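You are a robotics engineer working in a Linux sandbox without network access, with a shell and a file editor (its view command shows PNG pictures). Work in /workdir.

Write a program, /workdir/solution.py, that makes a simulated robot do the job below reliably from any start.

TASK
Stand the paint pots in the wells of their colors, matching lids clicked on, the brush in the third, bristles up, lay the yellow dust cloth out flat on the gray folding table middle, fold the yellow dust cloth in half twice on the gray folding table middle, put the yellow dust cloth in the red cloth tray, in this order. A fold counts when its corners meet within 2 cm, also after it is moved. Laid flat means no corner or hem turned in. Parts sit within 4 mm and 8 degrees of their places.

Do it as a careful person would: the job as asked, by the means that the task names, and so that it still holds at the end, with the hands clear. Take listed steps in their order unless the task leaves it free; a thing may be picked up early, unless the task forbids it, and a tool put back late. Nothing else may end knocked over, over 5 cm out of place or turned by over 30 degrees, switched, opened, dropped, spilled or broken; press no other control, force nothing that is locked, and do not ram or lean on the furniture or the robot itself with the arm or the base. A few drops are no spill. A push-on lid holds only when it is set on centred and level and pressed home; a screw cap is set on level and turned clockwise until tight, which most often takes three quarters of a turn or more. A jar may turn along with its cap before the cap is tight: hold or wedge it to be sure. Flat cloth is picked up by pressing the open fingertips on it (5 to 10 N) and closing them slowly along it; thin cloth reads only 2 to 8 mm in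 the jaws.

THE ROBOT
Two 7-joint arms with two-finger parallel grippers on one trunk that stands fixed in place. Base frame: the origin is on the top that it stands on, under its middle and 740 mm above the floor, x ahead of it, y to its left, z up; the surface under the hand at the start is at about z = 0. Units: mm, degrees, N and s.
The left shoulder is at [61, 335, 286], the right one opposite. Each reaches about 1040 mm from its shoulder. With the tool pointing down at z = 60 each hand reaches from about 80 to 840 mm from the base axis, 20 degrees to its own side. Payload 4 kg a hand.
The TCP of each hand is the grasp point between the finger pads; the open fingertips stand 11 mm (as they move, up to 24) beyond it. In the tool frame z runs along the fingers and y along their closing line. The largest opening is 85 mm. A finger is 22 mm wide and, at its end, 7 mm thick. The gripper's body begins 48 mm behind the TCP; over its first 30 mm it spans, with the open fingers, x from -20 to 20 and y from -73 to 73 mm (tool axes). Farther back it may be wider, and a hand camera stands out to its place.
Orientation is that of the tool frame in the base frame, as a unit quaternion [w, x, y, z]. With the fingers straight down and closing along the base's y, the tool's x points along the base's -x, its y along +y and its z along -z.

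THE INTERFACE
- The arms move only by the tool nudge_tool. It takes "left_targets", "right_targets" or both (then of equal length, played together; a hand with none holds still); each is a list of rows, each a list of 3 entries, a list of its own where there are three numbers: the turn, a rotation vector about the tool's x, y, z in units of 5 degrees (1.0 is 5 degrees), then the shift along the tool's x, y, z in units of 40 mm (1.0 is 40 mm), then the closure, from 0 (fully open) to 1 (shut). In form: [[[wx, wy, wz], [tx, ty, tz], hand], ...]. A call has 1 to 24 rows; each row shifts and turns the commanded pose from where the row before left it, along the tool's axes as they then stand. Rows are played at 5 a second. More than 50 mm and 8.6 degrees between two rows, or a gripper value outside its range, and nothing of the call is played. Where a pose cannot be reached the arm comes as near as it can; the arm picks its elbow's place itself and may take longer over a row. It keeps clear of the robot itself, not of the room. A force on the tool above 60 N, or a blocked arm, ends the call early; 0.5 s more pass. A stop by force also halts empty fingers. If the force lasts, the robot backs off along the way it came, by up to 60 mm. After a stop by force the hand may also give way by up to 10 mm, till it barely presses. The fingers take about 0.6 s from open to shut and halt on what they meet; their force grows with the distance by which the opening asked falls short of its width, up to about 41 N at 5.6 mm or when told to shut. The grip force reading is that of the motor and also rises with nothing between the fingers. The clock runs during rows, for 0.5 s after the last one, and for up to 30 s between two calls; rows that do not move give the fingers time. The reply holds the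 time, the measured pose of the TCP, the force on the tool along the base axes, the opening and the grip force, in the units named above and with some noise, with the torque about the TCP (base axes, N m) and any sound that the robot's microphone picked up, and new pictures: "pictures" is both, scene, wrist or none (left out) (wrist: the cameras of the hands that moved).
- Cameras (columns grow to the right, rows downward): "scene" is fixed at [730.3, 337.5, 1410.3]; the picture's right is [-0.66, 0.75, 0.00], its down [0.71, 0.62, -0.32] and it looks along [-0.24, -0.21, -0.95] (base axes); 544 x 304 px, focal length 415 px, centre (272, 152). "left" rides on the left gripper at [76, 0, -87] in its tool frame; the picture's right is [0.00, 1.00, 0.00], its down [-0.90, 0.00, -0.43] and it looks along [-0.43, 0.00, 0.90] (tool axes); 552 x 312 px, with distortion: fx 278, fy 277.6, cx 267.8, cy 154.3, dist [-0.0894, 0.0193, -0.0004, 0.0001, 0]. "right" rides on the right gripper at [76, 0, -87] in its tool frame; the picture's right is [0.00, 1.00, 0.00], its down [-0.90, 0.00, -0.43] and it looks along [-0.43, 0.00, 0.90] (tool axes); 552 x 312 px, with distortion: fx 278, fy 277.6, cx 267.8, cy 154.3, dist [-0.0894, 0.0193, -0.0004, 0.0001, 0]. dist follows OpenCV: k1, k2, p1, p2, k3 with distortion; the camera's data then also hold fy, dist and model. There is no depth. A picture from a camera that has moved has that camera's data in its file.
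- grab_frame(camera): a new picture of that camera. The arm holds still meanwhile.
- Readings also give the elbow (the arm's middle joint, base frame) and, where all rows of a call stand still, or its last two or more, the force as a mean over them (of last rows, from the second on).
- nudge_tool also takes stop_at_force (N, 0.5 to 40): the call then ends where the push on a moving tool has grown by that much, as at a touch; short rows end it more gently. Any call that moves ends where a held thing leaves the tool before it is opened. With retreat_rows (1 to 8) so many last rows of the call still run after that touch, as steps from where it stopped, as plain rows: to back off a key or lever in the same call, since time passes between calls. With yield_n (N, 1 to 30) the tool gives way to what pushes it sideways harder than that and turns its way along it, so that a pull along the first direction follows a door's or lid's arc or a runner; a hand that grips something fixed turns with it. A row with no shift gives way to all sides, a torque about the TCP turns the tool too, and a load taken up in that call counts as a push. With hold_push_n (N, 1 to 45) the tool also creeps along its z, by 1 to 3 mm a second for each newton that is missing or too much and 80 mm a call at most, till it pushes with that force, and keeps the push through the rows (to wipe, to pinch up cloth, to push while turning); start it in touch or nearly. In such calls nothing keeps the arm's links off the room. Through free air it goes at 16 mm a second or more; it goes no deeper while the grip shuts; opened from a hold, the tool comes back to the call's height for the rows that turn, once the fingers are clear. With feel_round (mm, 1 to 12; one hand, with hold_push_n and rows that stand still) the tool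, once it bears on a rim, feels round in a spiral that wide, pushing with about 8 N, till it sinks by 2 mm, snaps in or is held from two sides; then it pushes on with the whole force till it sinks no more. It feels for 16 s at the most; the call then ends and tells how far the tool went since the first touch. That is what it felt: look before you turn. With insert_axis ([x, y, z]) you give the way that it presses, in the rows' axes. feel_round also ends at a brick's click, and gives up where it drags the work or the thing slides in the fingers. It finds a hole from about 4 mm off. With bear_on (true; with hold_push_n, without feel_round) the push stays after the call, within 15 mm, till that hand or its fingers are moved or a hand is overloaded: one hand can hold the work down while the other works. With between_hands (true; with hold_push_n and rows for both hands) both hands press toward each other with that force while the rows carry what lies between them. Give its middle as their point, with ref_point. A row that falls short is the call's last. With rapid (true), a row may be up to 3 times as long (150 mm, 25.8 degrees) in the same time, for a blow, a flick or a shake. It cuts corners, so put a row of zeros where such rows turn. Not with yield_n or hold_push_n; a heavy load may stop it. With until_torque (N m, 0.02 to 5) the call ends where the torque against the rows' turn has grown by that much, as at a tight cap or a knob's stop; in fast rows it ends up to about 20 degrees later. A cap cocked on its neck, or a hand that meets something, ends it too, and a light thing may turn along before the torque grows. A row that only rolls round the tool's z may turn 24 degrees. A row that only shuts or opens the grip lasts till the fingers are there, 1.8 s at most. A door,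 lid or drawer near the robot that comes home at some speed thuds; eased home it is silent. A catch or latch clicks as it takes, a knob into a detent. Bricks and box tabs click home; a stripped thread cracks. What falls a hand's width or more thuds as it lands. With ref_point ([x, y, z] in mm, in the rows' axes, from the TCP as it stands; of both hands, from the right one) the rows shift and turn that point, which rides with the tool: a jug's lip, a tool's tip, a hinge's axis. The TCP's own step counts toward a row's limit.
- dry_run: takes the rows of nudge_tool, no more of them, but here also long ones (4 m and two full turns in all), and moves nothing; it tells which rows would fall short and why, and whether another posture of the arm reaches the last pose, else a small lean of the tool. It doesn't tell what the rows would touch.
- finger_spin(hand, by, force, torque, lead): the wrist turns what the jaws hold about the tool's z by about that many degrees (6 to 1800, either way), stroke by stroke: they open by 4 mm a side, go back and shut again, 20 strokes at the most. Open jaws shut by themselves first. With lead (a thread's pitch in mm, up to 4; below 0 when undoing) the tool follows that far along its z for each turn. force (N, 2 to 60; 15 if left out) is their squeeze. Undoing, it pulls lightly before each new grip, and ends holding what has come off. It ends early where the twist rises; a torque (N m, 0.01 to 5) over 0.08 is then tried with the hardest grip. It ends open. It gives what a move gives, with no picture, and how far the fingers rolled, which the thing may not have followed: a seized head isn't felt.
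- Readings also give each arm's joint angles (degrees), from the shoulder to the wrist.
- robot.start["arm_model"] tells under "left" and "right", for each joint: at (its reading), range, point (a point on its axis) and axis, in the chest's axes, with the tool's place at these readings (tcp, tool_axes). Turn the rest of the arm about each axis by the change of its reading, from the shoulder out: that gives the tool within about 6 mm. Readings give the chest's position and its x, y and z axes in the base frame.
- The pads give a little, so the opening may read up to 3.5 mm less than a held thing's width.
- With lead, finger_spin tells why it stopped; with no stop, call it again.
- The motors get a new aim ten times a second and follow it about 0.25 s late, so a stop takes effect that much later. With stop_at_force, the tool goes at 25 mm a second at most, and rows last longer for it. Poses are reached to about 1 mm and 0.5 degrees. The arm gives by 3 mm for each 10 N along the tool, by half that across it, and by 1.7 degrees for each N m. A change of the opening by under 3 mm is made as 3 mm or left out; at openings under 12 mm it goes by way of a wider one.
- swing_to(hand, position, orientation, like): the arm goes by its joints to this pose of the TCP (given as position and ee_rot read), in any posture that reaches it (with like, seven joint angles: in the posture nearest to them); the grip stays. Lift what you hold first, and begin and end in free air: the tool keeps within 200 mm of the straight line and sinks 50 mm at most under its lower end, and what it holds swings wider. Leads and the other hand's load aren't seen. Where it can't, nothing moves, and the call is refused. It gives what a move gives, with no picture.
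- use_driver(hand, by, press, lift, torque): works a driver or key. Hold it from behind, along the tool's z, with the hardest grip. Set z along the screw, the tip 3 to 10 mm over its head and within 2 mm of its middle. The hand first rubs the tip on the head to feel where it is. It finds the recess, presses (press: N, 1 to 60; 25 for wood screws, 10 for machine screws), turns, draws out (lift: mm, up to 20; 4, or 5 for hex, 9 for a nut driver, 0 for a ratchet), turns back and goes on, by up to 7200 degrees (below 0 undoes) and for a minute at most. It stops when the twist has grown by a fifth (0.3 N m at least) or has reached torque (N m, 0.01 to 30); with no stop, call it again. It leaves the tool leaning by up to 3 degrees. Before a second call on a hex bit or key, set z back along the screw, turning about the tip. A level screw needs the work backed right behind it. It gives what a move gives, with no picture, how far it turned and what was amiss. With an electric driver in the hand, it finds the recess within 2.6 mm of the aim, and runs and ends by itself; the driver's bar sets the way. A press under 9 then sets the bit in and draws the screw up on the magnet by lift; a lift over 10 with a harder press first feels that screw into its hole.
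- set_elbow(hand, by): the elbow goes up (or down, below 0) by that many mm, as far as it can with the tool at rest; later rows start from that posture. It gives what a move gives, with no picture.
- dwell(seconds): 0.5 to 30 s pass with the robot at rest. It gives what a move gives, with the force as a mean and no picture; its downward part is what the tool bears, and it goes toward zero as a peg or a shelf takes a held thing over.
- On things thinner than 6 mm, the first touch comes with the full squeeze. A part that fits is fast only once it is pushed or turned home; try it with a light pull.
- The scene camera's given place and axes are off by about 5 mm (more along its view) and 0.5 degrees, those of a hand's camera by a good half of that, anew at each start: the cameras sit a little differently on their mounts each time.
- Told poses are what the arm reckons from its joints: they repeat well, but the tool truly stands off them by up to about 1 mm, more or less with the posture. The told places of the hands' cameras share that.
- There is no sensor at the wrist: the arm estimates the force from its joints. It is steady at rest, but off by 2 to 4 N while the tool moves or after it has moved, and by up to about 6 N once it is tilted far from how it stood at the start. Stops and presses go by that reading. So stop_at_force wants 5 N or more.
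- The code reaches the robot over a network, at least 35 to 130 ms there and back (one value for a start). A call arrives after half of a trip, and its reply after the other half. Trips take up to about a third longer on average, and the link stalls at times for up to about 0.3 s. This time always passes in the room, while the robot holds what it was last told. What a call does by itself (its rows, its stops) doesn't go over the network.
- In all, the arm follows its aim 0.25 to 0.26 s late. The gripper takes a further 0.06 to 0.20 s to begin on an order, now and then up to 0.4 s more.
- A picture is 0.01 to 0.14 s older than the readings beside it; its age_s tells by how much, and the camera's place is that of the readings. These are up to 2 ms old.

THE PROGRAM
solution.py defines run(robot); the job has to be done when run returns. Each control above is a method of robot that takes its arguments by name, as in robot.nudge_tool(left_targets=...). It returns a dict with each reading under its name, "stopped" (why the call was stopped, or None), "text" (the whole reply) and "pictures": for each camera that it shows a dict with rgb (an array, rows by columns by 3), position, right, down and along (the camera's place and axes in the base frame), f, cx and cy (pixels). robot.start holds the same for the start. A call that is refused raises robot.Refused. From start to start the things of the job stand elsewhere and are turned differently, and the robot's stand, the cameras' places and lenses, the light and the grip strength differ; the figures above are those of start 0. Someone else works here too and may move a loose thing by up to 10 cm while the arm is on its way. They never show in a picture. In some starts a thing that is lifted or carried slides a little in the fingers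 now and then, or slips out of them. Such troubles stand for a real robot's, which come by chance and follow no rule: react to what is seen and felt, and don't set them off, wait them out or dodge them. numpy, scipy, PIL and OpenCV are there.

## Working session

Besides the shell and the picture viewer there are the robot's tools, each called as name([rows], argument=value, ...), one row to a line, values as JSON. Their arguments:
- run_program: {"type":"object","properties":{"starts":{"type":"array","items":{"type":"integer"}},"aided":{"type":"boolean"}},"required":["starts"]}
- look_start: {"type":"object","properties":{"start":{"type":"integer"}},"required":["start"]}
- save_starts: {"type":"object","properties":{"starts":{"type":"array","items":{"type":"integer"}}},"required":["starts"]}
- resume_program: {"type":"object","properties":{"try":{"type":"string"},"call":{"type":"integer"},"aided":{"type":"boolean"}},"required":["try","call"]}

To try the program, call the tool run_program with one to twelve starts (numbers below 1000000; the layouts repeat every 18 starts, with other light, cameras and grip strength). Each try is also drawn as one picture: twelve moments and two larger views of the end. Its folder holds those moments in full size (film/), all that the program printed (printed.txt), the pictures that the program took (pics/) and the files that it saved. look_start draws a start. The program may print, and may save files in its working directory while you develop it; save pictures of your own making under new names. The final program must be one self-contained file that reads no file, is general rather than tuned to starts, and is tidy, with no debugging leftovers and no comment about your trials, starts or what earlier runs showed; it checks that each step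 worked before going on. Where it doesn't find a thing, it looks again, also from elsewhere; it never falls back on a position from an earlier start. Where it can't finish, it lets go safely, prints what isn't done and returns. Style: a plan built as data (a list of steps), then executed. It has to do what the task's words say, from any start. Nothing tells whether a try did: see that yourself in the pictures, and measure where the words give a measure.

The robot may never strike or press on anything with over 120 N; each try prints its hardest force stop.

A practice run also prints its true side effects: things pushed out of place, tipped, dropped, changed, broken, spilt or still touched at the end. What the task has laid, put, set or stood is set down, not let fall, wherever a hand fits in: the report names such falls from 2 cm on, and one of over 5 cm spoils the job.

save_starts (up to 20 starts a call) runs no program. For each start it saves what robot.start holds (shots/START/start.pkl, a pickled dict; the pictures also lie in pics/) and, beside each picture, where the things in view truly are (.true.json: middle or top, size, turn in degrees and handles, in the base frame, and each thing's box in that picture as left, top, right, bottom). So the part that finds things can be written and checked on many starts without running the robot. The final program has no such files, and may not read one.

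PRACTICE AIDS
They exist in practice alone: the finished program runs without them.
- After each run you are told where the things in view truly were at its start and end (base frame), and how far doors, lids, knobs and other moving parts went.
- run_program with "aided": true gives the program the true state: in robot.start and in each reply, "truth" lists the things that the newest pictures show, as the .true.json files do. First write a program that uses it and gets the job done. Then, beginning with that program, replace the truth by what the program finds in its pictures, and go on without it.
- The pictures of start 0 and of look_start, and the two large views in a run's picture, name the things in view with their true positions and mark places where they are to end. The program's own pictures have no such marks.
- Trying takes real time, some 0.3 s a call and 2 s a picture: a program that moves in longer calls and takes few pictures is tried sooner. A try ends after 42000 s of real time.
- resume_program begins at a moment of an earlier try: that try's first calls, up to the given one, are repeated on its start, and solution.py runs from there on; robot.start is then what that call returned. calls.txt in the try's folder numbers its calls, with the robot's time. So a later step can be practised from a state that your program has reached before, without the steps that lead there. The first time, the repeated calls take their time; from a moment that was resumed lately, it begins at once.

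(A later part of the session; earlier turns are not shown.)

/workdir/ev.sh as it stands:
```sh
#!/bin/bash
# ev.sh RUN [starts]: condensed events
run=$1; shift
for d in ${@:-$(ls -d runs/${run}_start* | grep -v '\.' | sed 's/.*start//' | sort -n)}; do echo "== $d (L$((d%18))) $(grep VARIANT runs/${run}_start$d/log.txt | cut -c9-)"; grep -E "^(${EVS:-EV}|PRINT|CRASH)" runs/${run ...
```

run_program(starts=[19,20,27,28,30,32,35,37,38,45,46,48], aided=true)

```text
start 19: the program ran to its end; ended at 300 s after 174 calls; force stops 0; side effects: touch cloth is still touched; picture: runs/024_start19/film.png
truly, at the start (base frame, mm): cream paint pot middle [561.0, 241.0, 25.0], turned -164.0 degrees; green paint pot middle [575.0, 332.0, 25.0], turned 8.0 degrees; stubby touch-up brush middle [436.0, 114.0, 46.0], turned 163.0 degrees; cream pot lid middle [421.0, 229.0, 7.0], turned 91.0 degrees; green pot lid middle [471.0, 317.0, 7.0], turned 130.0 degrees; yellow dust cloth middle [276.0, 95.0, 21.0], its own corners [[304.0, 162.0, 1.0], [173.0, 184.0, 11.0], [199.0, -11.0, 3.0], [414.0, 54.0, 1.0]], 32% lying open; gray folding table middle top [200.0, 100.0, 0.0], turned -180.0 degrees; red cloth tray inside top [490.0, -77.0, 4.0], turned 152.0 degrees; red cloth tray middle [490.0, -77.0, 15.0], turned 152.0 degrees; pot holder middle [600.0, 134.0, 11.0], turned -180.0 degrees
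truly, at the end (base frame, mm): cream paint pot middle [561.0, 241.0, 25.0], turned -164.0 degrees; green paint pot middle [575.0, 332.0, 25.0], turned 8.0 degrees; stubby touch-up brush middle [436.0, 114.0, 46.0], turned 163.0 degrees; cream pot lid middle [421.0, 229.0, 7.0], turned 91.0 degrees; green pot lid middle [471.0, 317.0, 7.0], turned 130.0 degrees; yellow dust cloth middle [287.0, 17.0, 202.0], its own corners [[360.0, 132.0, 43.0], [196.0, -82.0, 45.0], [204.0, -89.0, 314.0], [393.0, 104.0, 312.0]], 11% lying open; gray folding table middle top [200.0, 100.0, 0.0], turned -180.0 degrees; red cloth tray inside top [490.0, -77.0, 4.0], turned 152.0 degrees; red cloth tray middle [490.0, -77.0, 15.0], turned 152.0 degrees; pot holder middle [600.0, 134.0, 11.0], turned -180.0 degrees
CAP

start 20: the program ran to its end; ended at 312 s after 165 calls; force stops 0; side effects: none; picture: runs/024_start20/film.png
truly, at the start (base frame, mm): cream paint pot middle [397.0, 222.0, 25.0], turned -90.0 degrees; green paint pot middle [470.0, 255.0, 25.0], turned -31.0 degrees; stubby touch-up brush middle [395.0, 141.0, 46.0], turned -159.0 degrees; cream pot lid middle [440.0, 340.0, 7.0], turned 50.0 degrees; green pot lid middle [337.0, 314.0, 7.0], turned 76.0 degrees; yellow dust cloth middle [203.0, 98.0, 17.0], its own corners [[250.0, 155.0, 1.0], [116.0, 188.0, 1.0], [115.0, 32.0, 1.0], [340.0, 14.0, 15.0]], 36% lying open; gray folding table middle top [150.0, 100.0, 0.0], turned 180.0 degrees; red cloth tray inside top [497.0, -89.0, 4.0], turned -153.0 degrees; red cloth tray middle [497.0, -89.0, 15.0], turned -153.0 degrees; pot holder middle [550.0, 134.0, 11.0], turned 180.0 degrees
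truly, at the end (base frame, mm): cream paint pot middle [397.0, 222.0, 25.0], turned -90.0 degrees; green paint pot middle [470.0, 255.0, 25.0], turned -31.0 degrees; stubby touch-up brush middle [395.0, 141.0, 46.0], turned -159.0 degrees; cream pot lid middle [440.0, 340.0, 7.0], turned 50.0 degrees; green pot lid middle [337.0, 314.0, 7.0], turned 76.0 degrees; yellow dust cloth middle [184.0, 164.0, 5.0], its own corners [[79.0, 156.0, 3.0], [95.0, 130.0, 1.0], [81.0, 159.0, 1.0], [80.0, 161.0, 2.0]], 28% lying open; gray folding table middle top [150.0, 100.0, 0.0], turned 180.0 degrees; red cloth tray inside top [497.0, -89.0, 4.0], turned -153.0 degrees; pot holder middle [550.0, 134.0, 11.0], turned 180.0 degrees
fold the cloth in half again: the second fold is not true
CAP

start 27: the program ran to its end; ended at 305 s after 175 calls; force stops 0; side effects: touch cloth is still touched; picture: runs/024_start27/film.png
truly, at the start (base frame, mm): cream paint pot middle [346.0, 300.0, 25.0], turned 18.0 degrees; green paint pot middle [488.0, 218.0, 25.0], turned -117.0 degrees; stubby touch-up brush middle [405.0, 117.0, 46.0], turned -158.0 degrees; cream pot lid middle [540.0, 323.0, 7.0], turned -16.0 degrees; green pot lid middle [618.0, 198.0, 7.0], turned -72.0 degrees; yellow dust cloth middle [197.0, 23.0, 20.0], its own corners [[252.0, 67.0, 1.0], [127.0, 72.0, 1.0], [93.0, -15.0, 1.0], [295.0, -97.0, 1.0]], 32% lying open; gray folding table middle top [150.0, 50.0, 0.0], turned 180.0 degrees; red cloth tray inside top [550.0, -118.0, 4.0], turned 177.0 degrees; red cloth tray middle [550.0, -118.0, 15.0], turned 177.0 degrees; pot holder middle [550.0, 84.0, 11.0], turned 180.0 degrees
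truly, at the end (base frame, mm): cream paint pot middle [346.0, 300.0, 25.0], turned 18.0 degrees; green paint pot middle [488.0, 218.0, 25.0], turned -117.0 degrees; stubby touch-up brush middle [405.0, 117.0, 46.0], turned -158.0 degrees; cream pot lid middle [540.0, 323.0, 7.0], turned -16.0 degrees; green pot lid middle [618.0, 198.0, 7.0], turned -72.0 degrees; yellow dust cloth middle [226.0, 26.0, 6.0], its own corners [[203.0, 150.0, 2.0], [106.0, -25.0, 3.0], [108.0, -25.0, 1.0], [204.0, 151.0, 1.0]], 38% lying open; gray folding table middle top [150.0, 50.0, 0.0], turned 180.0 degrees; red cloth tray inside top [550.0, -118.0, 4.0], turned 177.0 degrees; pot holder middle [550.0, 84.0, 11.0], turned 180.0 degrees; red cloth tray middle [550.0, -118.0, 15.0], turned 177.0 degrees
CAP

start 28: the program ran to its end; ended at 301 s after 167 calls; force stops 0; side effects: touch lid0 on the floor; picture: runs/024_start28/film.png
truly, at the start (base frame, mm): cream paint pot middle [742.0, 256.0, 25.0], turned 121.0 degrees; green paint pot middle [640.0, 369.0, 25.0], turned 179.0 degrees; stubby touch-up brush middle [531.0, 38.0, 46.0], turned 158.0 degrees; cream pot lid middle [381.0, 368.0, 7.0], turned -70.0 degrees; green pot lid middle [498.0, 163.0, 7.0], turned -157.0 degrees; yellow dust cloth middle [259.0, 56.0, 22.0], its own corners [[262.0, 132.0, 1.0], [138.0, 107.0, 14.0], [199.0, -33.0, 1.0], [410.0, 22.0, 1.0]], 32% lying open; red cloth tray inside top [580.0, -134.0, 4.0], turned -176.0 degrees; red cloth tray middle [580.0, -134.0, 15.0], turned -176.0 degrees; pot holder middle [650.0, 134.0, 11.0], turned 180.0 degrees
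truly, at the end (base frame, mm): cream paint pot middle [742.0, 256.0, 25.0], turned 121.0 degrees; green paint pot middle [640.0, 369.0, 25.0], turned 179.0 degrees; stubby touch-up brush middle [531.0, 38.0, 46.0], turned 158.0 degrees; green pot lid middle [498.0, 163.0, 7.0], turned -157.0 degrees; yellow dust cloth middle [457.0, 488.0, 5.0], its own corners [[417.0, 576.0, -7.0], [412.0, 576.0, 3.0], [401.0, 576.0, -2.0], [409.0, 575.0, -2.0]], 27% lying open; gray folding table middle top [250.0, 100.0, 0.0], turned 180.0 degrees; red cloth tray inside top [580.0, -134.0, 4.0], turned -176.0 degrees; shop rag middle [523.0, -552.0, 143.0], its own corners [[420.0, -485.0, 143.0], [426.0, -623.0, 143.0], [623.0, -615.0, 143.0], [617.0, -478.0, 145.0]], 100% lying open; glue gun trigger middle [317.0, -644.0, 162.0], slid to -0.0 (shut 0.0, open 12.0); hot glue gun middle [334.0, -674.0, 162.0], turned 90.0 degrees; red cloth tray middle [580.0, -134.0, 15.0], turned -176.0 degrees; pot holder middle [650.0, 134.0, 11.0], turned 180.0 degrees
truly, parts that move: glue gun trigger slides from 0 (shut) to 12 (open) mm: -0 at the start, -0 to -0 on the way, -0 at the end
CAP

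start 30: the program ran to its end; ended at 301 s after 172 calls; force stops 0; side effects: none; picture: runs/024_start30/film.png
truly, at the start (base frame, mm): cream paint pot middle [631.0, 234.0, 25.0], turned -31.0 degrees; green paint pot middle [548.0, 400.0, 25.0], turned 113.0 degrees; stubby touch-up brush middle [502.0, 121.0, 46.0], turned -142.0 degrees; cream pot lid middle [675.0, 363.0, 7.0], turned 12.0 degrees; green pot lid middle [458.0, 334.0, 7.0], turned 153.0 degrees; yellow dust cloth middle [278.0, 47.0, 18.0], its own corners [[327.0, 94.0, 1.0], [197.0, 115.0, 1.0], [180.0, -45.0, 2.0], [403.0, -5.0, 1.0]], 34% lying open; gray folding table middle top [250.0, 100.0, 0.0], turned 180.0 degrees; red cloth tray inside top [587.0, -51.0, 4.0], turned -162.0 degrees; red cloth tray middle [587.0, -51.0, 15.0], turned -162.0 degrees; pot holder middle [650.0, 134.0, 11.0], turned 180.0 degrees
truly, at the end (base frame, mm): cream paint pot middle [631.0, 234.0, 25.0], turned -31.0 degrees; green paint pot middle [548.0, 400.0, 25.0], turned 113.0 degrees; stubby touch-up brush middle [502.0, 121.0, 46.0], turned -143.0 degrees; cream pot lid middle [675.0, 363.0, 7.0], turned 12.0 degrees; green pot lid middle [528.0, 357.0, 7.0], turned 58.0 degrees; yellow dust cloth middle [454.0, 485.0, 4.0], its own corners [[396.0, 573.0, 3.0], [405.0, 563.0, 0.0], [406.0, 574.0, 1.0], [404.0, 578.0, 2.0]], 27% lying open; gray folding table middle top [250.0, 100.0, 0.0], turned 180.0 degrees; red cloth tray inside top [587.0, -51.0, 4.0], turned -162.0 degrees; shop rag middle [523.0, -552.0, 143.0], its own corners [[420.0, -485.0, 143.0], [426.0, -623.0, 143.0], [623.0, -615.0, 143.0], [617.0, -478.0, 145.0]], 100% lying open; glue gun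 trigger middle [317.0, -644.0, 162.0], slid to -0.0 (shut 0.0, open 12.0); hot glue gun middle [334.0, -674.0, 162.0], turned 90.0 degrees; pot holder middle [650.0, 134.0, 11.0], turned 180.0 degrees; glue gun cord middle [464.0, -754.0, 161.0]; red cloth tray middle [587.0, -51.0, 15.0], turned -162.0 degrees
truly, parts that move: glue gun trigger slides from 0 (shut) to 12 (open) mm: -0 at the start, -0 to -0 on the way, -0 at the end
CAP

start 32: the program ran to its end; ended at 305 s after 169 calls; force stops 0; side effects: touch cloth is still touched; picture: runs/024_start32/film.png
truly, at the start (base frame, mm): cream paint pot middle [520.0, 325.0, 25.0], turned 148.0 degrees; green paint pot middle [612.0, 319.0, 25.0], turned 138.0 degrees; stubby touch-up brush middle [430.0, 184.0, 46.0], turned -152.0 degrees; cream pot lid middle [524.0, 227.0, 7.0], turned -108.0 degrees; green pot lid middle [449.0, 115.0, 7.0], turned -173.0 degrees; yellow dust cloth middle [222.0, 102.0, 22.0], its own corners [[286.0, 145.0, 1.0], [184.0, 219.0, 14.0], [129.0, 52.0, 12.0], [291.0, -36.0, 1.0]], 29% lying open; red cloth tray inside top [529.0, -94.0, 4.0], turned 144.0 degrees; red cloth tray middle [529.0, -94.0, 15.0], turned 144.0 degrees; pot holder middle [600.0, 134.0, 11.0], turned 180.0 degrees
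truly, at the end (base frame, mm): cream paint pot middle [520.0, 325.0, 25.0], turned 148.0 degrees; green paint pot middle [612.0, 319.0, 25.0], turned 138.0 degrees; stubby touch-up brush middle [430.0, 184.0, 46.0], turned -152.0 degrees; cream pot lid middle [524.0, 227.0, 7.0], turned -108.0 degrees; green pot lid middle [449.0, 115.0, 7.0], turned -173.0 degrees; yellow dust cloth middle [215.0, 71.0, 5.0], its own corners [[164.0, 190.0, 3.0], [113.0, -1.0, 3.0], [111.0, -13.0, 1.0], [169.0, 195.0, 1.0]], 39% lying open; gray folding table middle top [200.0, 100.0, 0.0], turned 180.0 degrees; red cloth tray inside top [529.0, -94.0, 4.0], turned 144.0 degrees; red cloth tray middle [529.0, -94.0, 15.0], turned 144.0 degrees; pot holder middle [600.0, 134.0, 11.0], turned 180.0 degrees; folded orange t-shirt middle [-286.0, 88.0, 29.0], turned -179.0 degrees
CAP

start 35: the program ran to its end; ended at 301 s after 170 calls; force stops 0; side effects: touch pot1 on the floor; picture: runs/024_start35/film.png
truly, at the start (base frame, mm): cream paint pot middle [489.0, 180.0, 25.0], turned -178.0 degrees; green paint pot middle [454.0, 442.0, 25.0], turned 85.0 degrees; stubby touch-up brush middle [502.0, 97.0, 46.0], turned 153.0 degrees; cream pot lid middle [602.0, 351.0, 7.0], turned 41.0 degrees; green pot lid middle [513.0, 289.0, 7.0], turned 9.0 degrees; yellow dust cloth middle [216.0, 63.0, 19.0], its own corners [[274.0, 103.0, 1.0], [154.0, 156.0, 1.0], [104.0, 18.0, 3.0], [307.0, -66.0, 1.0]], 34% lying open; gray folding table middle top [250.0, 100.0, 0.0], turned 180.0 degrees; red cloth tray inside top [537.0, -74.0, 4.0], turned 155.0 degrees; red cloth tray middle [537.0, -74.0, 15.0], turned 155.0 degrees; pot holder middle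 [650.0, 134.0, 11.0], turned 180.0 degrees
truly, at the end (base frame, mm): cream paint pot middle [489.0, 180.0, 25.0], turned -178.0 degrees; green paint pot middle [506.0, 950.0, -718.0], turned 175.0 degrees; stubby touch-up brush middle [502.0, 97.0, 46.0], turned 153.0 degrees; cream pot lid middle [602.0, 351.0, 7.0], turned 41.0 degrees; green pot lid middle [513.0, 289.0, 7.0], turned 9.0 degrees; yellow dust cloth middle [461.0, 487.0, 6.0], its own corners [[429.0, 573.0, -9.0], [409.0, 571.0, -1.0], [408.0, 572.0, -4.0], [413.0, 573.0, -4.0]], 24% lying open; gray folding table middle top [250.0, 100.0, 0.0], turned 180.0 degrees; red cloth tray inside top [537.0, -74.0, 4.0], turned 155.0 degrees; shop rag middle [523.0, -552.0, 143.0], its own corners [[420.0, -485.0, 143.0], [426.0, -623.0, 143.0], [623.0, -615.0, 143.0], [617.0, -478.0, 145.0]], 100% lying open; glue gun trigger middle [317.0, -644.0, 162.0], slid to -0.0 (shut 0.0, open 12.0); hot glue gun middle [334.0, -674.0, 162.0], turned 90.0 degrees; red cloth tray middle [537.0, -74.0, 15.0], turned 155.0 degrees; glue gun cord middle [464.0, -754.0, 161.0]
truly, parts that move: glue gun trigger slides from 0 (shut) to 12 (open) mm: -0 at the start, -0 to -0 on the way, -0 at the end
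CAP

start 37: the program ran to its end; ended at 303 s after 180 calls; force stops 0; side effects: touch cloth is still touched; picture: runs/024_start37/film.png
truly, at the start (base frame, mm): cream paint pot middle [561.0, 241.0, 25.0], turned -164.0 degrees; green paint pot middle [575.0, 332.0, 25.0], turned 8.0 degrees; stubby touch-up brush middle [436.0, 114.0, 46.0], turned 163.0 degrees; cream pot lid middle [421.0, 229.0, 7.0], turned 91.0 degrees; green pot lid middle [471.0, 317.0, 7.0], turned 130.0 degrees; yellow dust cloth middle [276.0, 95.0, 21.0], its own corners [[304.0, 162.0, 1.0], [173.0, 184.0, 11.0], [199.0, -11.0, 3.0], [414.0, 54.0, 1.0]], 32% lying open; gray folding table middle top [200.0, 100.0, 0.0], turned -180.0 degrees; red cloth tray inside top [490.0, -77.0, 4.0], turned 152.0 degrees; red cloth tray middle [490.0, -77.0, 15.0], turned 152.0 degrees; pot holder middle [600.0, 134.0, 11.0], turned -180.0 degrees
truly, at the end (base frame, mm): cream paint pot middle [561.0, 241.0, 25.0], turned -164.0 degrees; green paint pot middle [575.0, 332.0, 25.0], turned 8.0 degrees; stubby touch-up brush middle [436.0, 114.0, 46.0], turned 163.0 degrees; cream pot lid middle [421.0, 229.0, 7.0], turned 91.0 degrees; green pot lid middle [471.0, 317.0, 7.0], turned 130.0 degrees; yellow dust cloth middle [196.0, 113.0, 2.0], its own corners [[179.0, 324.0, 1.0], [-11.0, 128.0, 1.0], [190.0, -80.0, 1.0], [388.0, 116.0, 1.0]], 90% lying open; red cloth tray inside top [490.0, -77.0, 4.0], turned 152.0 degrees; pot holder middle [600.0, 134.0, 11.0], turned -180.0 degrees; red cloth tray middle [490.0, -77.0, 15.0], turned 152.0 degrees
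CAP

start 38: the program ran to its end; ended at 302 s after 171 calls; force stops 0; side effects: touch cloth is still touched; picture: runs/024_start38/film.png
truly, at the start (base frame, mm): cream paint pot middle [397.0, 222.0, 25.0], turned -90.0 degrees; green paint pot middle [470.0, 255.0, 25.0], turned -31.0 degrees; stubby touch-up brush middle [395.0, 141.0, 46.0], turned -159.0 degrees; cream pot lid middle [440.0, 340.0, 7.0], turned 50.0 degrees; green pot lid middle [337.0, 314.0, 7.0], turned 76.0 degrees; yellow dust cloth middle [203.0, 98.0, 17.0], its own corners [[250.0, 155.0, 1.0], [116.0, 188.0, 1.0], [115.0, 32.0, 1.0], [340.0, 14.0, 15.0]], 36% lying open; gray folding table middle top [150.0, 100.0, 0.0], turned 180.0 degrees; red cloth tray inside top [497.0, -89.0, 4.0], turned -153.0 degrees; red cloth tray middle [497.0, -89.0, 15.0], turned -153.0 degrees; pot holder middle [550.0, 134.0, 11.0], turned 180.0 degrees
truly, at the end (base frame, mm): cream paint pot middle [397.0, 222.0, 25.0], turned -90.0 degrees; green paint pot middle [470.0, 255.0, 25.0], turned -31.0 degrees; stubby touch-up brush middle [395.0, 141.0, 46.0], turned -159.0 degrees; cream pot lid middle [440.0, 340.0, 7.0], turned 50.0 degrees; green pot lid middle [337.0, 314.0, 7.0], turned 76.0 degrees; yellow dust cloth middle [200.0, 123.0, 3.0], its own corners [[173.0, 334.0, 1.0], [3.0, 160.0, 1.0], [250.0, -72.0, 1.0], [378.0, 74.0, 1.0]], 83% lying open; gray folding table middle top [150.0, 100.0, 0.0], turned 180.0 degrees; red cloth tray inside top [497.0, -89.0, 4.0], turned -153.0 degrees; red cloth tray middle [497.0, -89.0, 15.0], turned -153.0 degrees; pot holder middle [550.0, 134.0, 11.0], turned 180.0 degrees; folded orange t-shirt middle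 [-336.0, 88.0, 29.0], turned -179.0 degrees; folded orange t-shirt middle [-343.0, 70.0, 9.0], turned 179.0 degrees
truly, parts that move: glue gun trigger slides from 0 (shut) to 12 (open) mm: -0 at the start, -0 to -0 on the way, -0 at the end
CAP

start 45: the program ran to its end; ended at 301 s after 178 calls; force stops 0; side effects: touch cloth is still touched; picture: runs/024_start45/film.png
truly, at the start (base frame, mm): cream paint pot middle [346.0, 300.0, 25.0], turned 18.0 degrees; green paint pot middle [488.0, 218.0, 25.0], turned -117.0 degrees; stubby touch-up brush middle [405.0, 117.0, 46.0], turned -158.0 degrees; cream pot lid middle [540.0, 323.0, 7.0], turned -16.0 degrees; green pot lid middle [618.0, 198.0, 7.0], turned -72.0 degrees; yellow dust cloth middle [197.0, 23.0, 20.0], its own corners [[252.0, 67.0, 1.0], [127.0, 72.0, 1.0], [93.0, -15.0, 1.0], [295.0, -97.0, 1.0]], 32% lying open; gray folding table middle top [150.0, 50.0, 0.0], turned 180.0 degrees; red cloth tray inside top [550.0, -118.0, 4.0], turned 177.0 degrees; red cloth tray middle [550.0, -118.0, 15.0], turned 177.0 degrees; pot holder middle [550.0, 84.0, 11.0], turned 180.0 degrees
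truly, at the end (base frame, mm): cream paint pot middle [346.0, 300.0, 25.0], turned 18.0 degrees; green paint pot middle [488.0, 218.0, 25.0], turned -117.0 degrees; stubby touch-up brush middle [406.0, 117.0, 46.0], turned -159.0 degrees; cream pot lid middle [540.0, 323.0, 7.0], turned -16.0 degrees; green pot lid middle [618.0, 198.0, 7.0], turned -72.0 degrees; yellow dust cloth middle [268.0, 20.0, 3.0], its own corners [[387.0, 133.0, 62.0], [181.0, 212.0, 1.0], [89.0, -103.0, 1.0], [358.0, -178.0, 0.0]], 98% lying open; gray folding table middle top [150.0, 50.0, 0.0], turned 180.0 degrees; red cloth tray inside top [550.0, -118.0, 4.0], turned 177.0 degrees; red cloth tray middle [550.0, -118.0, 15.0], turned 177.0 degrees; pot holder middle [550.0, 84.0, 11.0], turned 180.0 degrees
truly, parts that move: glue gun trigger slides from 0 (shut) to 12 (open) mm: -0 at the start, -0 to -0 on the way, -0 at the end
CAP

start 46: the program ran to its end; ended at 302 s after 169 calls; force stops 0; side effects: touch lid0 on the floor; touch cloth is still touched; picture: runs/024_start46/film.png
truly, at the start (base frame, mm): cream paint pot middle [742.0, 256.0, 25.0], turned 121.0 degrees; green paint pot middle [640.0, 369.0, 25.0], turned 179.0 degrees; stubby touch-up brush middle [531.0, 38.0, 46.0], turned 158.0 degrees; cream pot lid middle [381.0, 368.0, 7.0], turned -70.0 degrees; green pot lid middle [498.0, 163.0, 7.0], turned -157.0 degrees; yellow dust cloth middle [259.0, 56.0, 22.0], its own corners [[262.0, 132.0, 1.0], [138.0, 107.0, 14.0], [199.0, -33.0, 1.0], [410.0, 22.0, 1.0]], 32% lying open; red cloth tray inside top [580.0, -134.0, 4.0], turned -176.0 degrees; red cloth tray middle [580.0, -134.0, 15.0], turned -176.0 degrees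; pot holder middle [650.0, 134.0, 11.0], turned 180.0 degrees
truly, at the end (base frame, mm): cream paint pot middle [742.0, 256.0, 25.0], turned 121.0 degrees; green paint pot middle [640.0, 369.0, 25.0], turned 179.0 degrees; stubby touch-up brush middle [531.0, 38.0, 46.0], turned 158.0 degrees; green pot lid middle [498.0, 163.0, 7.0], turned -157.0 degrees; yellow dust cloth middle [571.0, -130.0, 8.0], its own corners [[507.0, -89.0, 35.0], [508.0, -92.0, 25.0], [509.0, -85.0, 33.0], [509.0, -84.0, 37.0]], 26% lying open; red cloth tray inside top [580.0, -134.0, 4.0], turned -176.0 degrees; red cloth tray middle [580.0, -134.0, 15.0], turned -176.0 degrees; shop rag middle [523.0, -552.0, 143.0], its own corners [[420.0, -485.0, 143.0], [426.0, -623.0, 143.0], [623.0, -615.0, 143.0], [617.0, -478.0, 145.0]], 100% lying open; pot holder middle [650.0, 134.0, 11.0], turned 180.0 degrees; glue gun trigger middle [317.0, -644.0, 162.0], slid to -0.0 (shut 0.0, open 12.0); hot glue gun middle [334.0, -674.0, 162.0], turned 90.0 degrees
truly, parts that move: glue gun trigger slides from 0 (shut) to 12 (open) mm: -0 at the start, -0 to -0 on the way, -0 at the end
CAP

start 48: the program ran to its end; ended at 302 s after 151 calls; force stops 0; side effects: none; picture: runs/024_start48/film.png
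truly, at the start (base frame, mm): cream paint pot middle [631.0, 234.0, 25.0], turned -31.0 degrees; green paint pot middle [548.0, 400.0, 25.0], turned 113.0 degrees; stubby touch-up brush middle [502.0, 121.0, 46.0], turned -142.0 degrees; cream pot lid middle [675.0, 363.0, 7.0], turned 12.0 degrees; green pot lid middle [458.0, 334.0, 7.0], turned 153.0 degrees; yellow dust cloth middle [278.0, 47.0, 18.0], its own corners [[327.0, 94.0, 1.0], [197.0, 115.0, 1.0], [180.0, -45.0, 2.0], [403.0, -5.0, 1.0]], 34% lying open; red cloth tray inside top [587.0, -51.0, 4.0], turned -162.0 degrees; red cloth tray middle [587.0, -51.0, 15.0], turned -162.0 degrees; pot holder middle [650.0, 134.0, 11.0], turned 180.0 degrees
truly, at the end (base frame, mm): cream paint pot middle [631.0, 234.0, 25.0], turned -31.0 degrees; green paint pot middle [548.0, 400.0, 25.0], turned 113.0 degrees; stubby touch-up brush middle [502.0, 121.0, 46.0], turned -143.0 degrees; cream pot lid middle [675.0, 363.0, 7.0], turned 12.0 degrees; green pot lid middle [458.0, 334.0, 7.0], turned 153.0 degrees; yellow dust cloth middle [261.0, 71.0, 4.0], its own corners [[210.0, 205.0, 2.0], [156.0, -22.0, 3.0], [152.0, -23.0, 1.0], [212.0, 206.0, 1.0]], 46% lying open; gray folding table middle top [250.0, 100.0, 0.0], turned 180.0 degrees; red cloth tray inside top [587.0, -51.0, 4.0], turned -162.0 degrees; red cloth tray middle [587.0, -51.0, 15.0], turned -162.0 degrees; pot holder middle [650.0, 134.0, 11.0], turned 180.0 degrees
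fold the cloth in half again: the first fold is not true
CAP
```

```bash
cd /workdir && python3 t_p3.py 024; cat ev2.sh; ./ev2.sh 024 19 20 27 28 30 32 | cut -c1-170
```

```text
024 20 23 5.9 3.9 lr o54 top [0, 1] w 273 279 tip-top [  8. -12.] tip-low [ 2. -9.] lean [0. 4.] mv [ 26. -32.] [ 25. -24.]
024 28 20 3.6 4.8 rl o85 top [0, 1] w 271 276 tip-top [  1. -17.] tip-low [ -1. -16.] lean [ 0. -4.] mv [ 43. -44.] [ 40. -40.]
024 30 20 7.2 3.5 lr o54 top [0, 1] w 273 277 tip-top [ -0. -13.] tip-low [ -1. -13.] lean [-0. -0.] mv [ 20. -21.] [ 18. -22.]
024 35 20 4.9 6.8 rl o85 top [0, 1] w 273 278 tip-top [ -1. -15.] tip-low [ -0. -16.] lean [-0. -4.] mv [ 38. -41.] [ 39. -40.]
024 46 20 5.3 6.  lr o54 top [0, 1] w 271 277 tip-top [ -0. -14.] tip-low [ -1. -14.] lean [-0. -0.] mv [ 25. -23.] [ 23. -23.]
024 48 20 74.  76.8 rl o85 top [0, 1] w 273 278 tip-top [ -0. -18.] tip-low [ -2. -19.] lean [-0. -4.] mv [ 30. -31.] [ 30. -33.]
#!/bin/bash
run=$1; shift
./ev.sh $run "$@" | grep -vE "^[0-9]+ (glide|pat|put_back) *(\[[0-9., ]*\] \| .* 03:[0-9]{3}.*)?$" | sed -E 's/ open [0-9.]+ top/ t/; s/ cost / $/; s/ span / s/; s/ worst / w/' | awk '/ pinch /{sub(/ \|.*/,"")} {print}'
== 19 (L1) (85, 16, 14)
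48 see [223,184,165,174] w69 | n8 t 73 z [1,11,3,1] 03:154 12:197 01:133 23:225 02:202 13:274
66 pinch [2.4 2.4] rl o40 2@34 3@35 s243 $11 at [210 100] c-45
taut 251 3.8
101 see [332,274,331,270] w4 | n13 t 7 z [1,1,1,1] 03:332 12:333 01:269 23:274
122 pinch [2.4 2.8] rl o40 2@35 3@36 s243 $10 at [210 100] c-45
taut 259 3.6
164 see [333,276,329,270] w4 | n18 t 6 z [1,1,1,1] 03:332 12:332 01:271 23:275
181 pinch [2.8 2.8] rl o40 2@36 3@36 s243 $10 at [210 100] c-45
taut 259 3.1
220 see [331,276,329,270] w4 | n23 t 7 z [1,1,1,1] 03:333 12:333 01:272 23:276
236 pinch [2.8 2.4] rl o40 2@36 3@36 s243 $10 at [210 100] c-45
taut 263 3.2
276 see [328,274,330,273] w5 | n28 t 7 z [1,1,1,1] 03:336 12:330 01:274 23:271
297 pinch [2.4 2.4] rl o40 2@35 3@36 s243 $10 at [210 100] c-45
CAP
== 20 (L2) (54, 16, 20)
47 see [295,155,251,214] w125 | n8 t 57 z [1,1,1,15] 03:168 12:156 01:138 23:226 02:183 13:284
63 pinch [2.7 2.3] rl o40 2@33 3@27 s243 $9 at [230 100] c-60
taut 251 3.9
100 see [326,274,331,267] w5 | n12 t 8 z [1,1,1,1] 03:334 12:326 01:271 23:275
121 pinch [2.7 3.1] rl o40 2@32 3@34 s243 $7 at [230 100] c-60
taut 259 3.1
156 see [333,276,331,265] w4 | n16 t 7 z [1,1,1,1] 03:335 12:332 01:271 23:277
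182 pinch [2.3 2.7] rl o46  s241 $5 at [232 100] c-15
190 glide [2.3, 2.7] | n19 t 31 z [2,3,1,1] 03:4 12:10
205 see [280,169,272,170] w10 | n20 t 19 z [2,3,1,1] 03:4 12:11
246 see [279,172,274,164] w9 | n21 t 14 z [2,3,1,1] 03:3 12:11
268 gather [5.9 3.9] lr o54 $5 at [192 160] c-45 | n23 t 42 z [2,3,1,1] 03:2 12:18
276 glide [3.9, 3.5] | n24 t 33 z [1,1,2,3] SPREAD 34 T[0, 1] OB,IT,OT-IB [[30,-11],[-2,1],[1,-4]]
290 see [184,146,170,143] w8 | n25 t 23 z [1,1,2,3] SPREAD 34 T[0, 1] OB,IT,OT-IB [[30,-11],[-2,1],[1,-4]]
PRINT fold the cloth in half again: the second fold is not true
300 see [179,144,169,142] w9 | n27 t 23 z [1,1,2,3] SPREAD 34 T[0, 1] OB,IT,OT-IB [[30,-11],[-2,1],[1,-4]]
CAP
== 27 (L9) (85, 16, 22)
45 see [181,160,243,182] w68 | n8 t 67 z [1,1,1,1] 03:170 12:93 01:125 23:218 02:179 13:238
60 pinch [2.3 2.3] lr o40 2@33 3@34 s243 $11 at [270  20] c-105
taut 251 4.4
95 see [325,271,326,271] w24 | n13 t 64 z [64,1,1,1] 03:307 12:318 01:236 23:268
110 pinch [2.3 2.3] lr o40 2@34 3@34 s243 $5 at [250  20] c-75
taut 259 3.0
142 see [308,268,338,275] w5 | n17 t 18 z [1,1,1,1] 03:338 12:302 01:272 23:276
162 pinch [3.2 2.3] lr o40 0@35 1@33 s243 $7 at [210 110] c120
taut 259 3.6
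201 see [332,273,330,277] w2 | n22 t 7 z [1,1,1,1] 03:333 12:334 01:279 23:276
223 pinch [2.9 2.9] rl o46  s245 $4 at [230  20] c-30
230 glide [2.9, 2.9] | n25 t 30 z [3,3,1,1] 03:3 12:4
241 see [279,167,274,166] w3 | n26 t 8 z [3,3,1,1] 03:3 12:4
281 see [279,167,274,165] w2 | n27 t 7 z [3,3,1,1] 03:3 12:3
CAP
== 28 (L10) (85, 16, 14)
44 see [291,162,239,208] w123 | n8 t 70 z [1,14,1,1] 03:184 12:153 01:127 23:218 02:177 13:285
68 pinch [2.8 2.8] rl o40 2@33 3@33 s243 $1 at [248 100] c-45
taut 259 3.6
116 see [334,278,331,269] w4 | n13 t 7 z [1,1,1,1] 03:335 12:332 01:270 23:275
138 pinch [2.5 2.8] rl o46  s243 $1 at [268  70] c-15
146 glide [2.5, 2.8] | n16 t 31 z [2,3,1,1] 03:2 12:5
158 see [276,170,275,169] w5 | n17 t 14 z [2,3,1,1] 03:2 12:5
199 see [276,167,276,166] w4 | n18 t 6 z [2,3,1,1] 03:2 12:5
227 gather [3.6 4.8] rl o85 $2 at [268  70] c60 | n20 t 57 z [2,3,1,1] 03:6 12:9
233 glide [3.6, 4.8] | n21 t 44 z [1,1,2,7] SPREAD 16 T[0, 1] OB,IT,OT-IB [[8,-4],[-7,0],[6,-2]]
251 see [169,138,171,149] w6 | n23 t 24 z [1,2,2,8] SPREAD 16 T[0, 1] OB,IT,OT-IB [[8,-4],[-7,0],[4,0]]
271 drag  
278 see [172,138,171,151] w5 | no truth
289 drag  
295 see [168,138,175,152] w6 | no truth
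CAP
== 30 (L12) (54, 16, 20)
48 see [231,173,145,209] w67 | n8 t 61 z [1,1,2,1] 03:125 12:161 01:132 23:227 02:202 13:238
75 pinch [2.9 2.9] rl o40 2@34 3@34 s243 $2 at [270 102] c-45
taut 251 3.2
126 see [332,278,333,266] w4 | n13 t 6 z [1,1,1,1] 03:334 12:331 01:270 23:274
146 pinch [2.9 2.9] rl o46  s242 $1 at [270  72] c-15
154 glide [2.9, 2.9] | n16 t 29 z [2,3,1,1] 03:2 12:3
166 see [276,170,275,168] w5 | n17 t 14 z [2,3,1,1] 03:2 12:3
207 see [276,167,274,166] w4 | n18 t 7 z [2,3,1,1] 03:2 12:3
227 gather [7.2 3.5] lr o54 $1 at [270 102] c-75 | n20 t 39 z [2,3,1,1] 03:4 12:5
234 glide [4.9, 3.5] | n21 t 33 z [1,3,4,5] SPREAD 15 T[0, 1] OB,IT,OT-IB [[11,2],[-3,-3],[2,-7]]
247 see [171,144,170,143] w3 | n23 t 17 z [1,3,4,5] SPREAD 15 T[0, 1] OB,IT,OT-IB [[11,2],[-3,-3],[1,-7]]
left the tool drag<g<slide_to_edge
265 drag  
274 see [170,137,173,146] w4 | n26 t 17 z [1,3,4,5] SPREAD 15 T[0, 1]
left the tool drag<g<slide_to_edge
284 drag  
290 see [169,139,172,147] w4 | n27 t 17 z [0,1,3,3] SPREAD 15 T[0, 1]
CAP
== 32 (L14) (85, 16, 22)
42 see [176,188,250,98] w40 | n8 t 71 z [1,14,12,1] 03:181 12:176 01:127 23:185 02:183 13:277
left the tool pinch<g<spread
58 pinch [0.  6.4] rl o40 3@32 0@50 s191 $6 at [230 100] c-60
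74 see [216,169,241,135] w45 | n11 t 50 z [7,3,5,1] 03:236 12:171 01:161 23:205 02:257 13:286
98 pinch [2.6 2.6] rl o40 2@34 3@33 s243 $14 at [210 100] c-45
taut 251 3.8
134 see [334,276,325,268] w4 | n16 t 7 z [1,1,1,1] 03:331 12:330 01:271 23:273
152 pinch [2.6 2.6] rl o40 2@34 3@34 s243 $5 at [230  70] c-45
taut 255 4.1
195 see [334,276,331,269] w4 | n21 t 6 z [1,1,1,1] 03:333 12:333 01:272 23:278
218 pinch [2.6 2.6] rl o46  s243 $3 at [220  70] c-15
226 glide [2.6, 2.6] | n24 t 30 z [3,2,1,1] 03:5 12:7
237 see [279,171,276,168] w7 | n25 t 16 z [3,2,1,1] 03:5 12:7
276 see [278,171,278,166] w6 | n26 t 10 z [3,2,1,1] 03:5 12:7
CAP
```

```bash
cd /workdir && ./ev2.sh 024 35 37 38 45 46 48 | cut -c1-170
```

```text
== 35 (L17) (85, 16, 14)
42 see [209,155,247,201] w82 | n8 t 69 z [1,1,3,1] 03:172 12:147 01:131 23:220 02:190 13:270
70 pinch [2.7 2.7] rl o40 2@33 3@34 s243 $6 at [230 100] c-60
taut 255 2.9
118 see [332,278,333,266] w5 | n13 t 6 z [1,1,1,1] 03:334 12:330 01:271 23:276
140 pinch [2.7 2.3] rl o46  s242 $2 at [270  70] c-15
148 glide [2.7, 2.3] | n16 t 31 z [2,3,1,1] 03:3 12:3
161 see [277,170,273,168] w5 | n17 t 14 z [2,3,1,1] 03:4 12:3
203 see [276,167,274,165] w3 | n18 t 5 z [2,3,1,1] 03:4 12:4
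228 gather [4.9 6.8] rl o85 $2 at [270  70] c60 | n20 t 56 z [3,3,1,1] 03:4 12:5
235 glide [4.9, 6.8] | n21 t 44 z [1,1,2,4] SPREAD 18 T[0, 1] OB,IT,OT-IB [[14,-5],[-3,1],[-1,3]]
253 see [168,129,173,142] w4 | n23 t 29 z [1,1,2,4] SPREAD 19 T[0, 1] OB,IT,OT-IB [[15,-4],[-3,1],[-2,3]]
left the tool drag<g<slide_to_edge
274 drag  
281 see [166,126,133,140] w28 | n25 t 41 z [4,12,11,14] SPREAD 21 T[0, 1]
left the tool drag<g<slide_to_edge
295 drag  
CAP
== 37 (L1) (54, 16, 20)
46 see [223,185,167,172] w67 | n8 t 73 z [1,11,3,1] 03:154 12:197 01:133 23:225 02:202 13:274
62 pinch [2.3 2.3] rl o40 2@33 3@34 s243 $11 at [210 100] c-45
taut 243 3.7
94 see [333,275,323,271] w5 | n13 t 13 z [1,1,1,1] 03:320 12:332 01:269 23:272
111 pinch [2.3 2.3] rl o40 2@34 3@33 s243 $10 at [210 100] c-45
taut 259 3.2
153 see [334,279,334,269] w4 | n18 t 5 z [1,1,1,1] 03:334 12:332 01:272 23:277
169 pinch [2.3 2.3] rl o40 2@34 3@34 s243 $10 at [210 100] c-45
taut 263 2.0
206 see [335,278,334,270] w4 | n23 t 5 z [1,1,1,1] 03:336 12:332 01:273 23:279
223 pinch [2.3 2.3] rl o40 2@33 3@35 s243 $10 at [210 100] c-45
taut 263 2.0
260 see [334,277,333,271] w4 | n28 t 6 z [1,1,1,1] 03:336 12:332 01:272 23:277
279 pinch [2.3 2.3] rl o40 2@33 3@34 s243 $10 at [210 100] c-45
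taut 263 0.7
CAP
== 38 (L2) (85, 16, 22)
43 see [298,156,252,217] w127 | n8 t 57 z [1,1,1,15] 03:168 12:156 01:138 23:226 02:183 13:284
60 pinch [3.  2.2] rl o40 2@35 3@28 s243 $12 at [210 102] c-45
taut 251 3.3
95 see [334,275,334,270] w5 | n13 t 6 z [1,1,1,1] 03:336 12:331 01:272 23:272
109 pinch [3. 3.] rl o40 2@34 3@35 s243 $11 at [210 102] c-45
taut 259 3.4
145 see [333,278,335,269] w5 | n18 t 7 z [1,1,1,1] 03:335 12:331 01:272 23:277
164 pinch [2.2 2.2] rl o40 2@35 3@35 s243 $12 at [210 102] c-45
taut 259 3.0
203 see [336,277,335,269] w5 | n23 t 6 z [1,1,1,1] 03:335 12:332 01:271 23:278
232 pinch [3.3 2.2] rl o40 1@34 2@35 s304 $10 at [210 132] c-135
taut 320 3.6
274 see [345,258,300,273] w22 | n28 t 21 z [1,1,1,1] 03:330 12:333 01:272 23:217
CAP
== 45 (L9) (85, 16, 14)
50 see [180,160,242,181] w66 | n8 t 67 z [1,1,1,1] 03:170 12:93 01:125 23:218 02:179 13:238
64 pinch [2.3 2.7] lr o40 2@33 3@34 s243 $12 at [270  20] c-105
taut 255 3.2
100 see [332,278,331,265] w24 | n12 t 70 z [70,1,2,1] 03:316 12:329 01:226 23:277
117 pinch [2.7 2.7] lr o40 2@34 3@33 s243 $6 at [270  20] c-105
taut 255 3.1
152 see [331,278,334,264] w13 | n17 t 52 z [52,1,1,1] 03:327 12:328 01:244 23:277
166 pinch [2.7 2.3] lr o40 2@33 3@34 s243 $7 at [270  20] c-105
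taut 259 3.3
202 see [328,278,330,264] w26 | n22 t 64 z [64,1,1,1] 03:314 12:327 01:226 23:274
217 pinch [2.7 2.7] lr o40 2@34 3@33 s243 $6 at [270  20] c-105
taut 263 5.1
257 see [330,277,330,267] w23 | n27 t 63 z [63,1,1,1] 03:317 12:325 01:230 23:275
277 pinch [2.7 2.7] lr o40 2@33 3@34 s243 $6 at [270  20] c-105
taut 259 3.9
CAP
== 46 (L10) (54, 16, 20)
43 see [287,162,239,204] w119 | n8 t 70 z [1,14,1,1] 03:184 12:153 01:127 23:218 02:177 13:285
63 pinch [2.4 2.4] rl o40 2@32 3@32 s243 $1 at [250 100] c-45
taut 247 3.8
106 see [333,277,330,268] w4 | n13 t 6 z [1,1,1,1] 03:334 12:332 01:269 23:274
128 pinch [2.9 2.9] rl o46  s243 $1 at [270  70] c-15
136 glide [2.9, 2.9] | n16 t 31 z [2,3,1,1] 03:3 12:5
148 see [276,170,273,169] w5 | n17 t 13 z [2,3,1,1] 03:4 12:5
189 see [276,167,273,165] w4 | n18 t 5 z [2,3,1,1] 03:3 12:5
210 gather [5.3 6. ] lr o54 $1 at [270 100] c-75 | n20 t 40 z [2,3,1,1] 03:6 12:6
217 glide [4.8, 5.5] | n21 t 31 z [1,2,4,5] SPREAD 15 T[0, 1] OB,IT,OT-IB [[11,4],[-3,-2],[3,-3]]
233 see [169,143,166,142] w2 | n23 t 15 z [1,2,4,5] SPREAD 15 T[0, 1] OB,IT,OT-IB [[11,4],[-2,-1],[3,-3]]
left the tool drag<g<slide_to_edge
254 drag  
259 see [166,140,169,143] w3 | no truth
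left the tool drag<g<slide_to_edge
270 drag  
275 see [165,141,169,143] w4 | no truth
stow [71.5]  | no truth
stow [4.1]  | no truth
stow [3.6]  | no truth
CAP
== 48 (L12) (85, 16, 22)
45 see [232,175,146,205] w67 | n8 t 61 z [1,1,2,1] 03:125 12:161 01:132 23:227 02:202 13:238
72 pinch [2.4 2.4] rl o40 2@32 3@35 s243 $2 at [268  98] c-45
taut 251 3.2
119 see [331,279,331,266] w4 | n13 t 6 z [1,1,1,1] 03:332 12:330 01:271 23:277
142 pinch [2.8 2.8] rl o46  s242 $1 at [268  68] c-15
150 glide [2.8, 2.8] | n16 t 29 z [3,3,1,1] 03:2 12:6
162 see [276,171,274,168] w5 | n17 t 14 z [3,3,1,1] 03:2 12:5
202 see [276,167,274,165] w3 | n18 t 7 z [2,3,1,1] 03:1 12:5
234 gather [74.  76.8] rl o85 $1 at [268  68] c60 | n20 t 32 z [3,3,1,1] 03:3 12:6
left the tool put_back<g<take_both_layers
284 see [239,163,250,164] w7 | n21 t 28 z [2,3,1,1] 03:2 12:5
PRINT fold the cloth in half again: the first fold is not true
294 see [239,163,250,164] w6 | n23 t 28 z [2,3,1,1] 03:2 12:5
CAP
```

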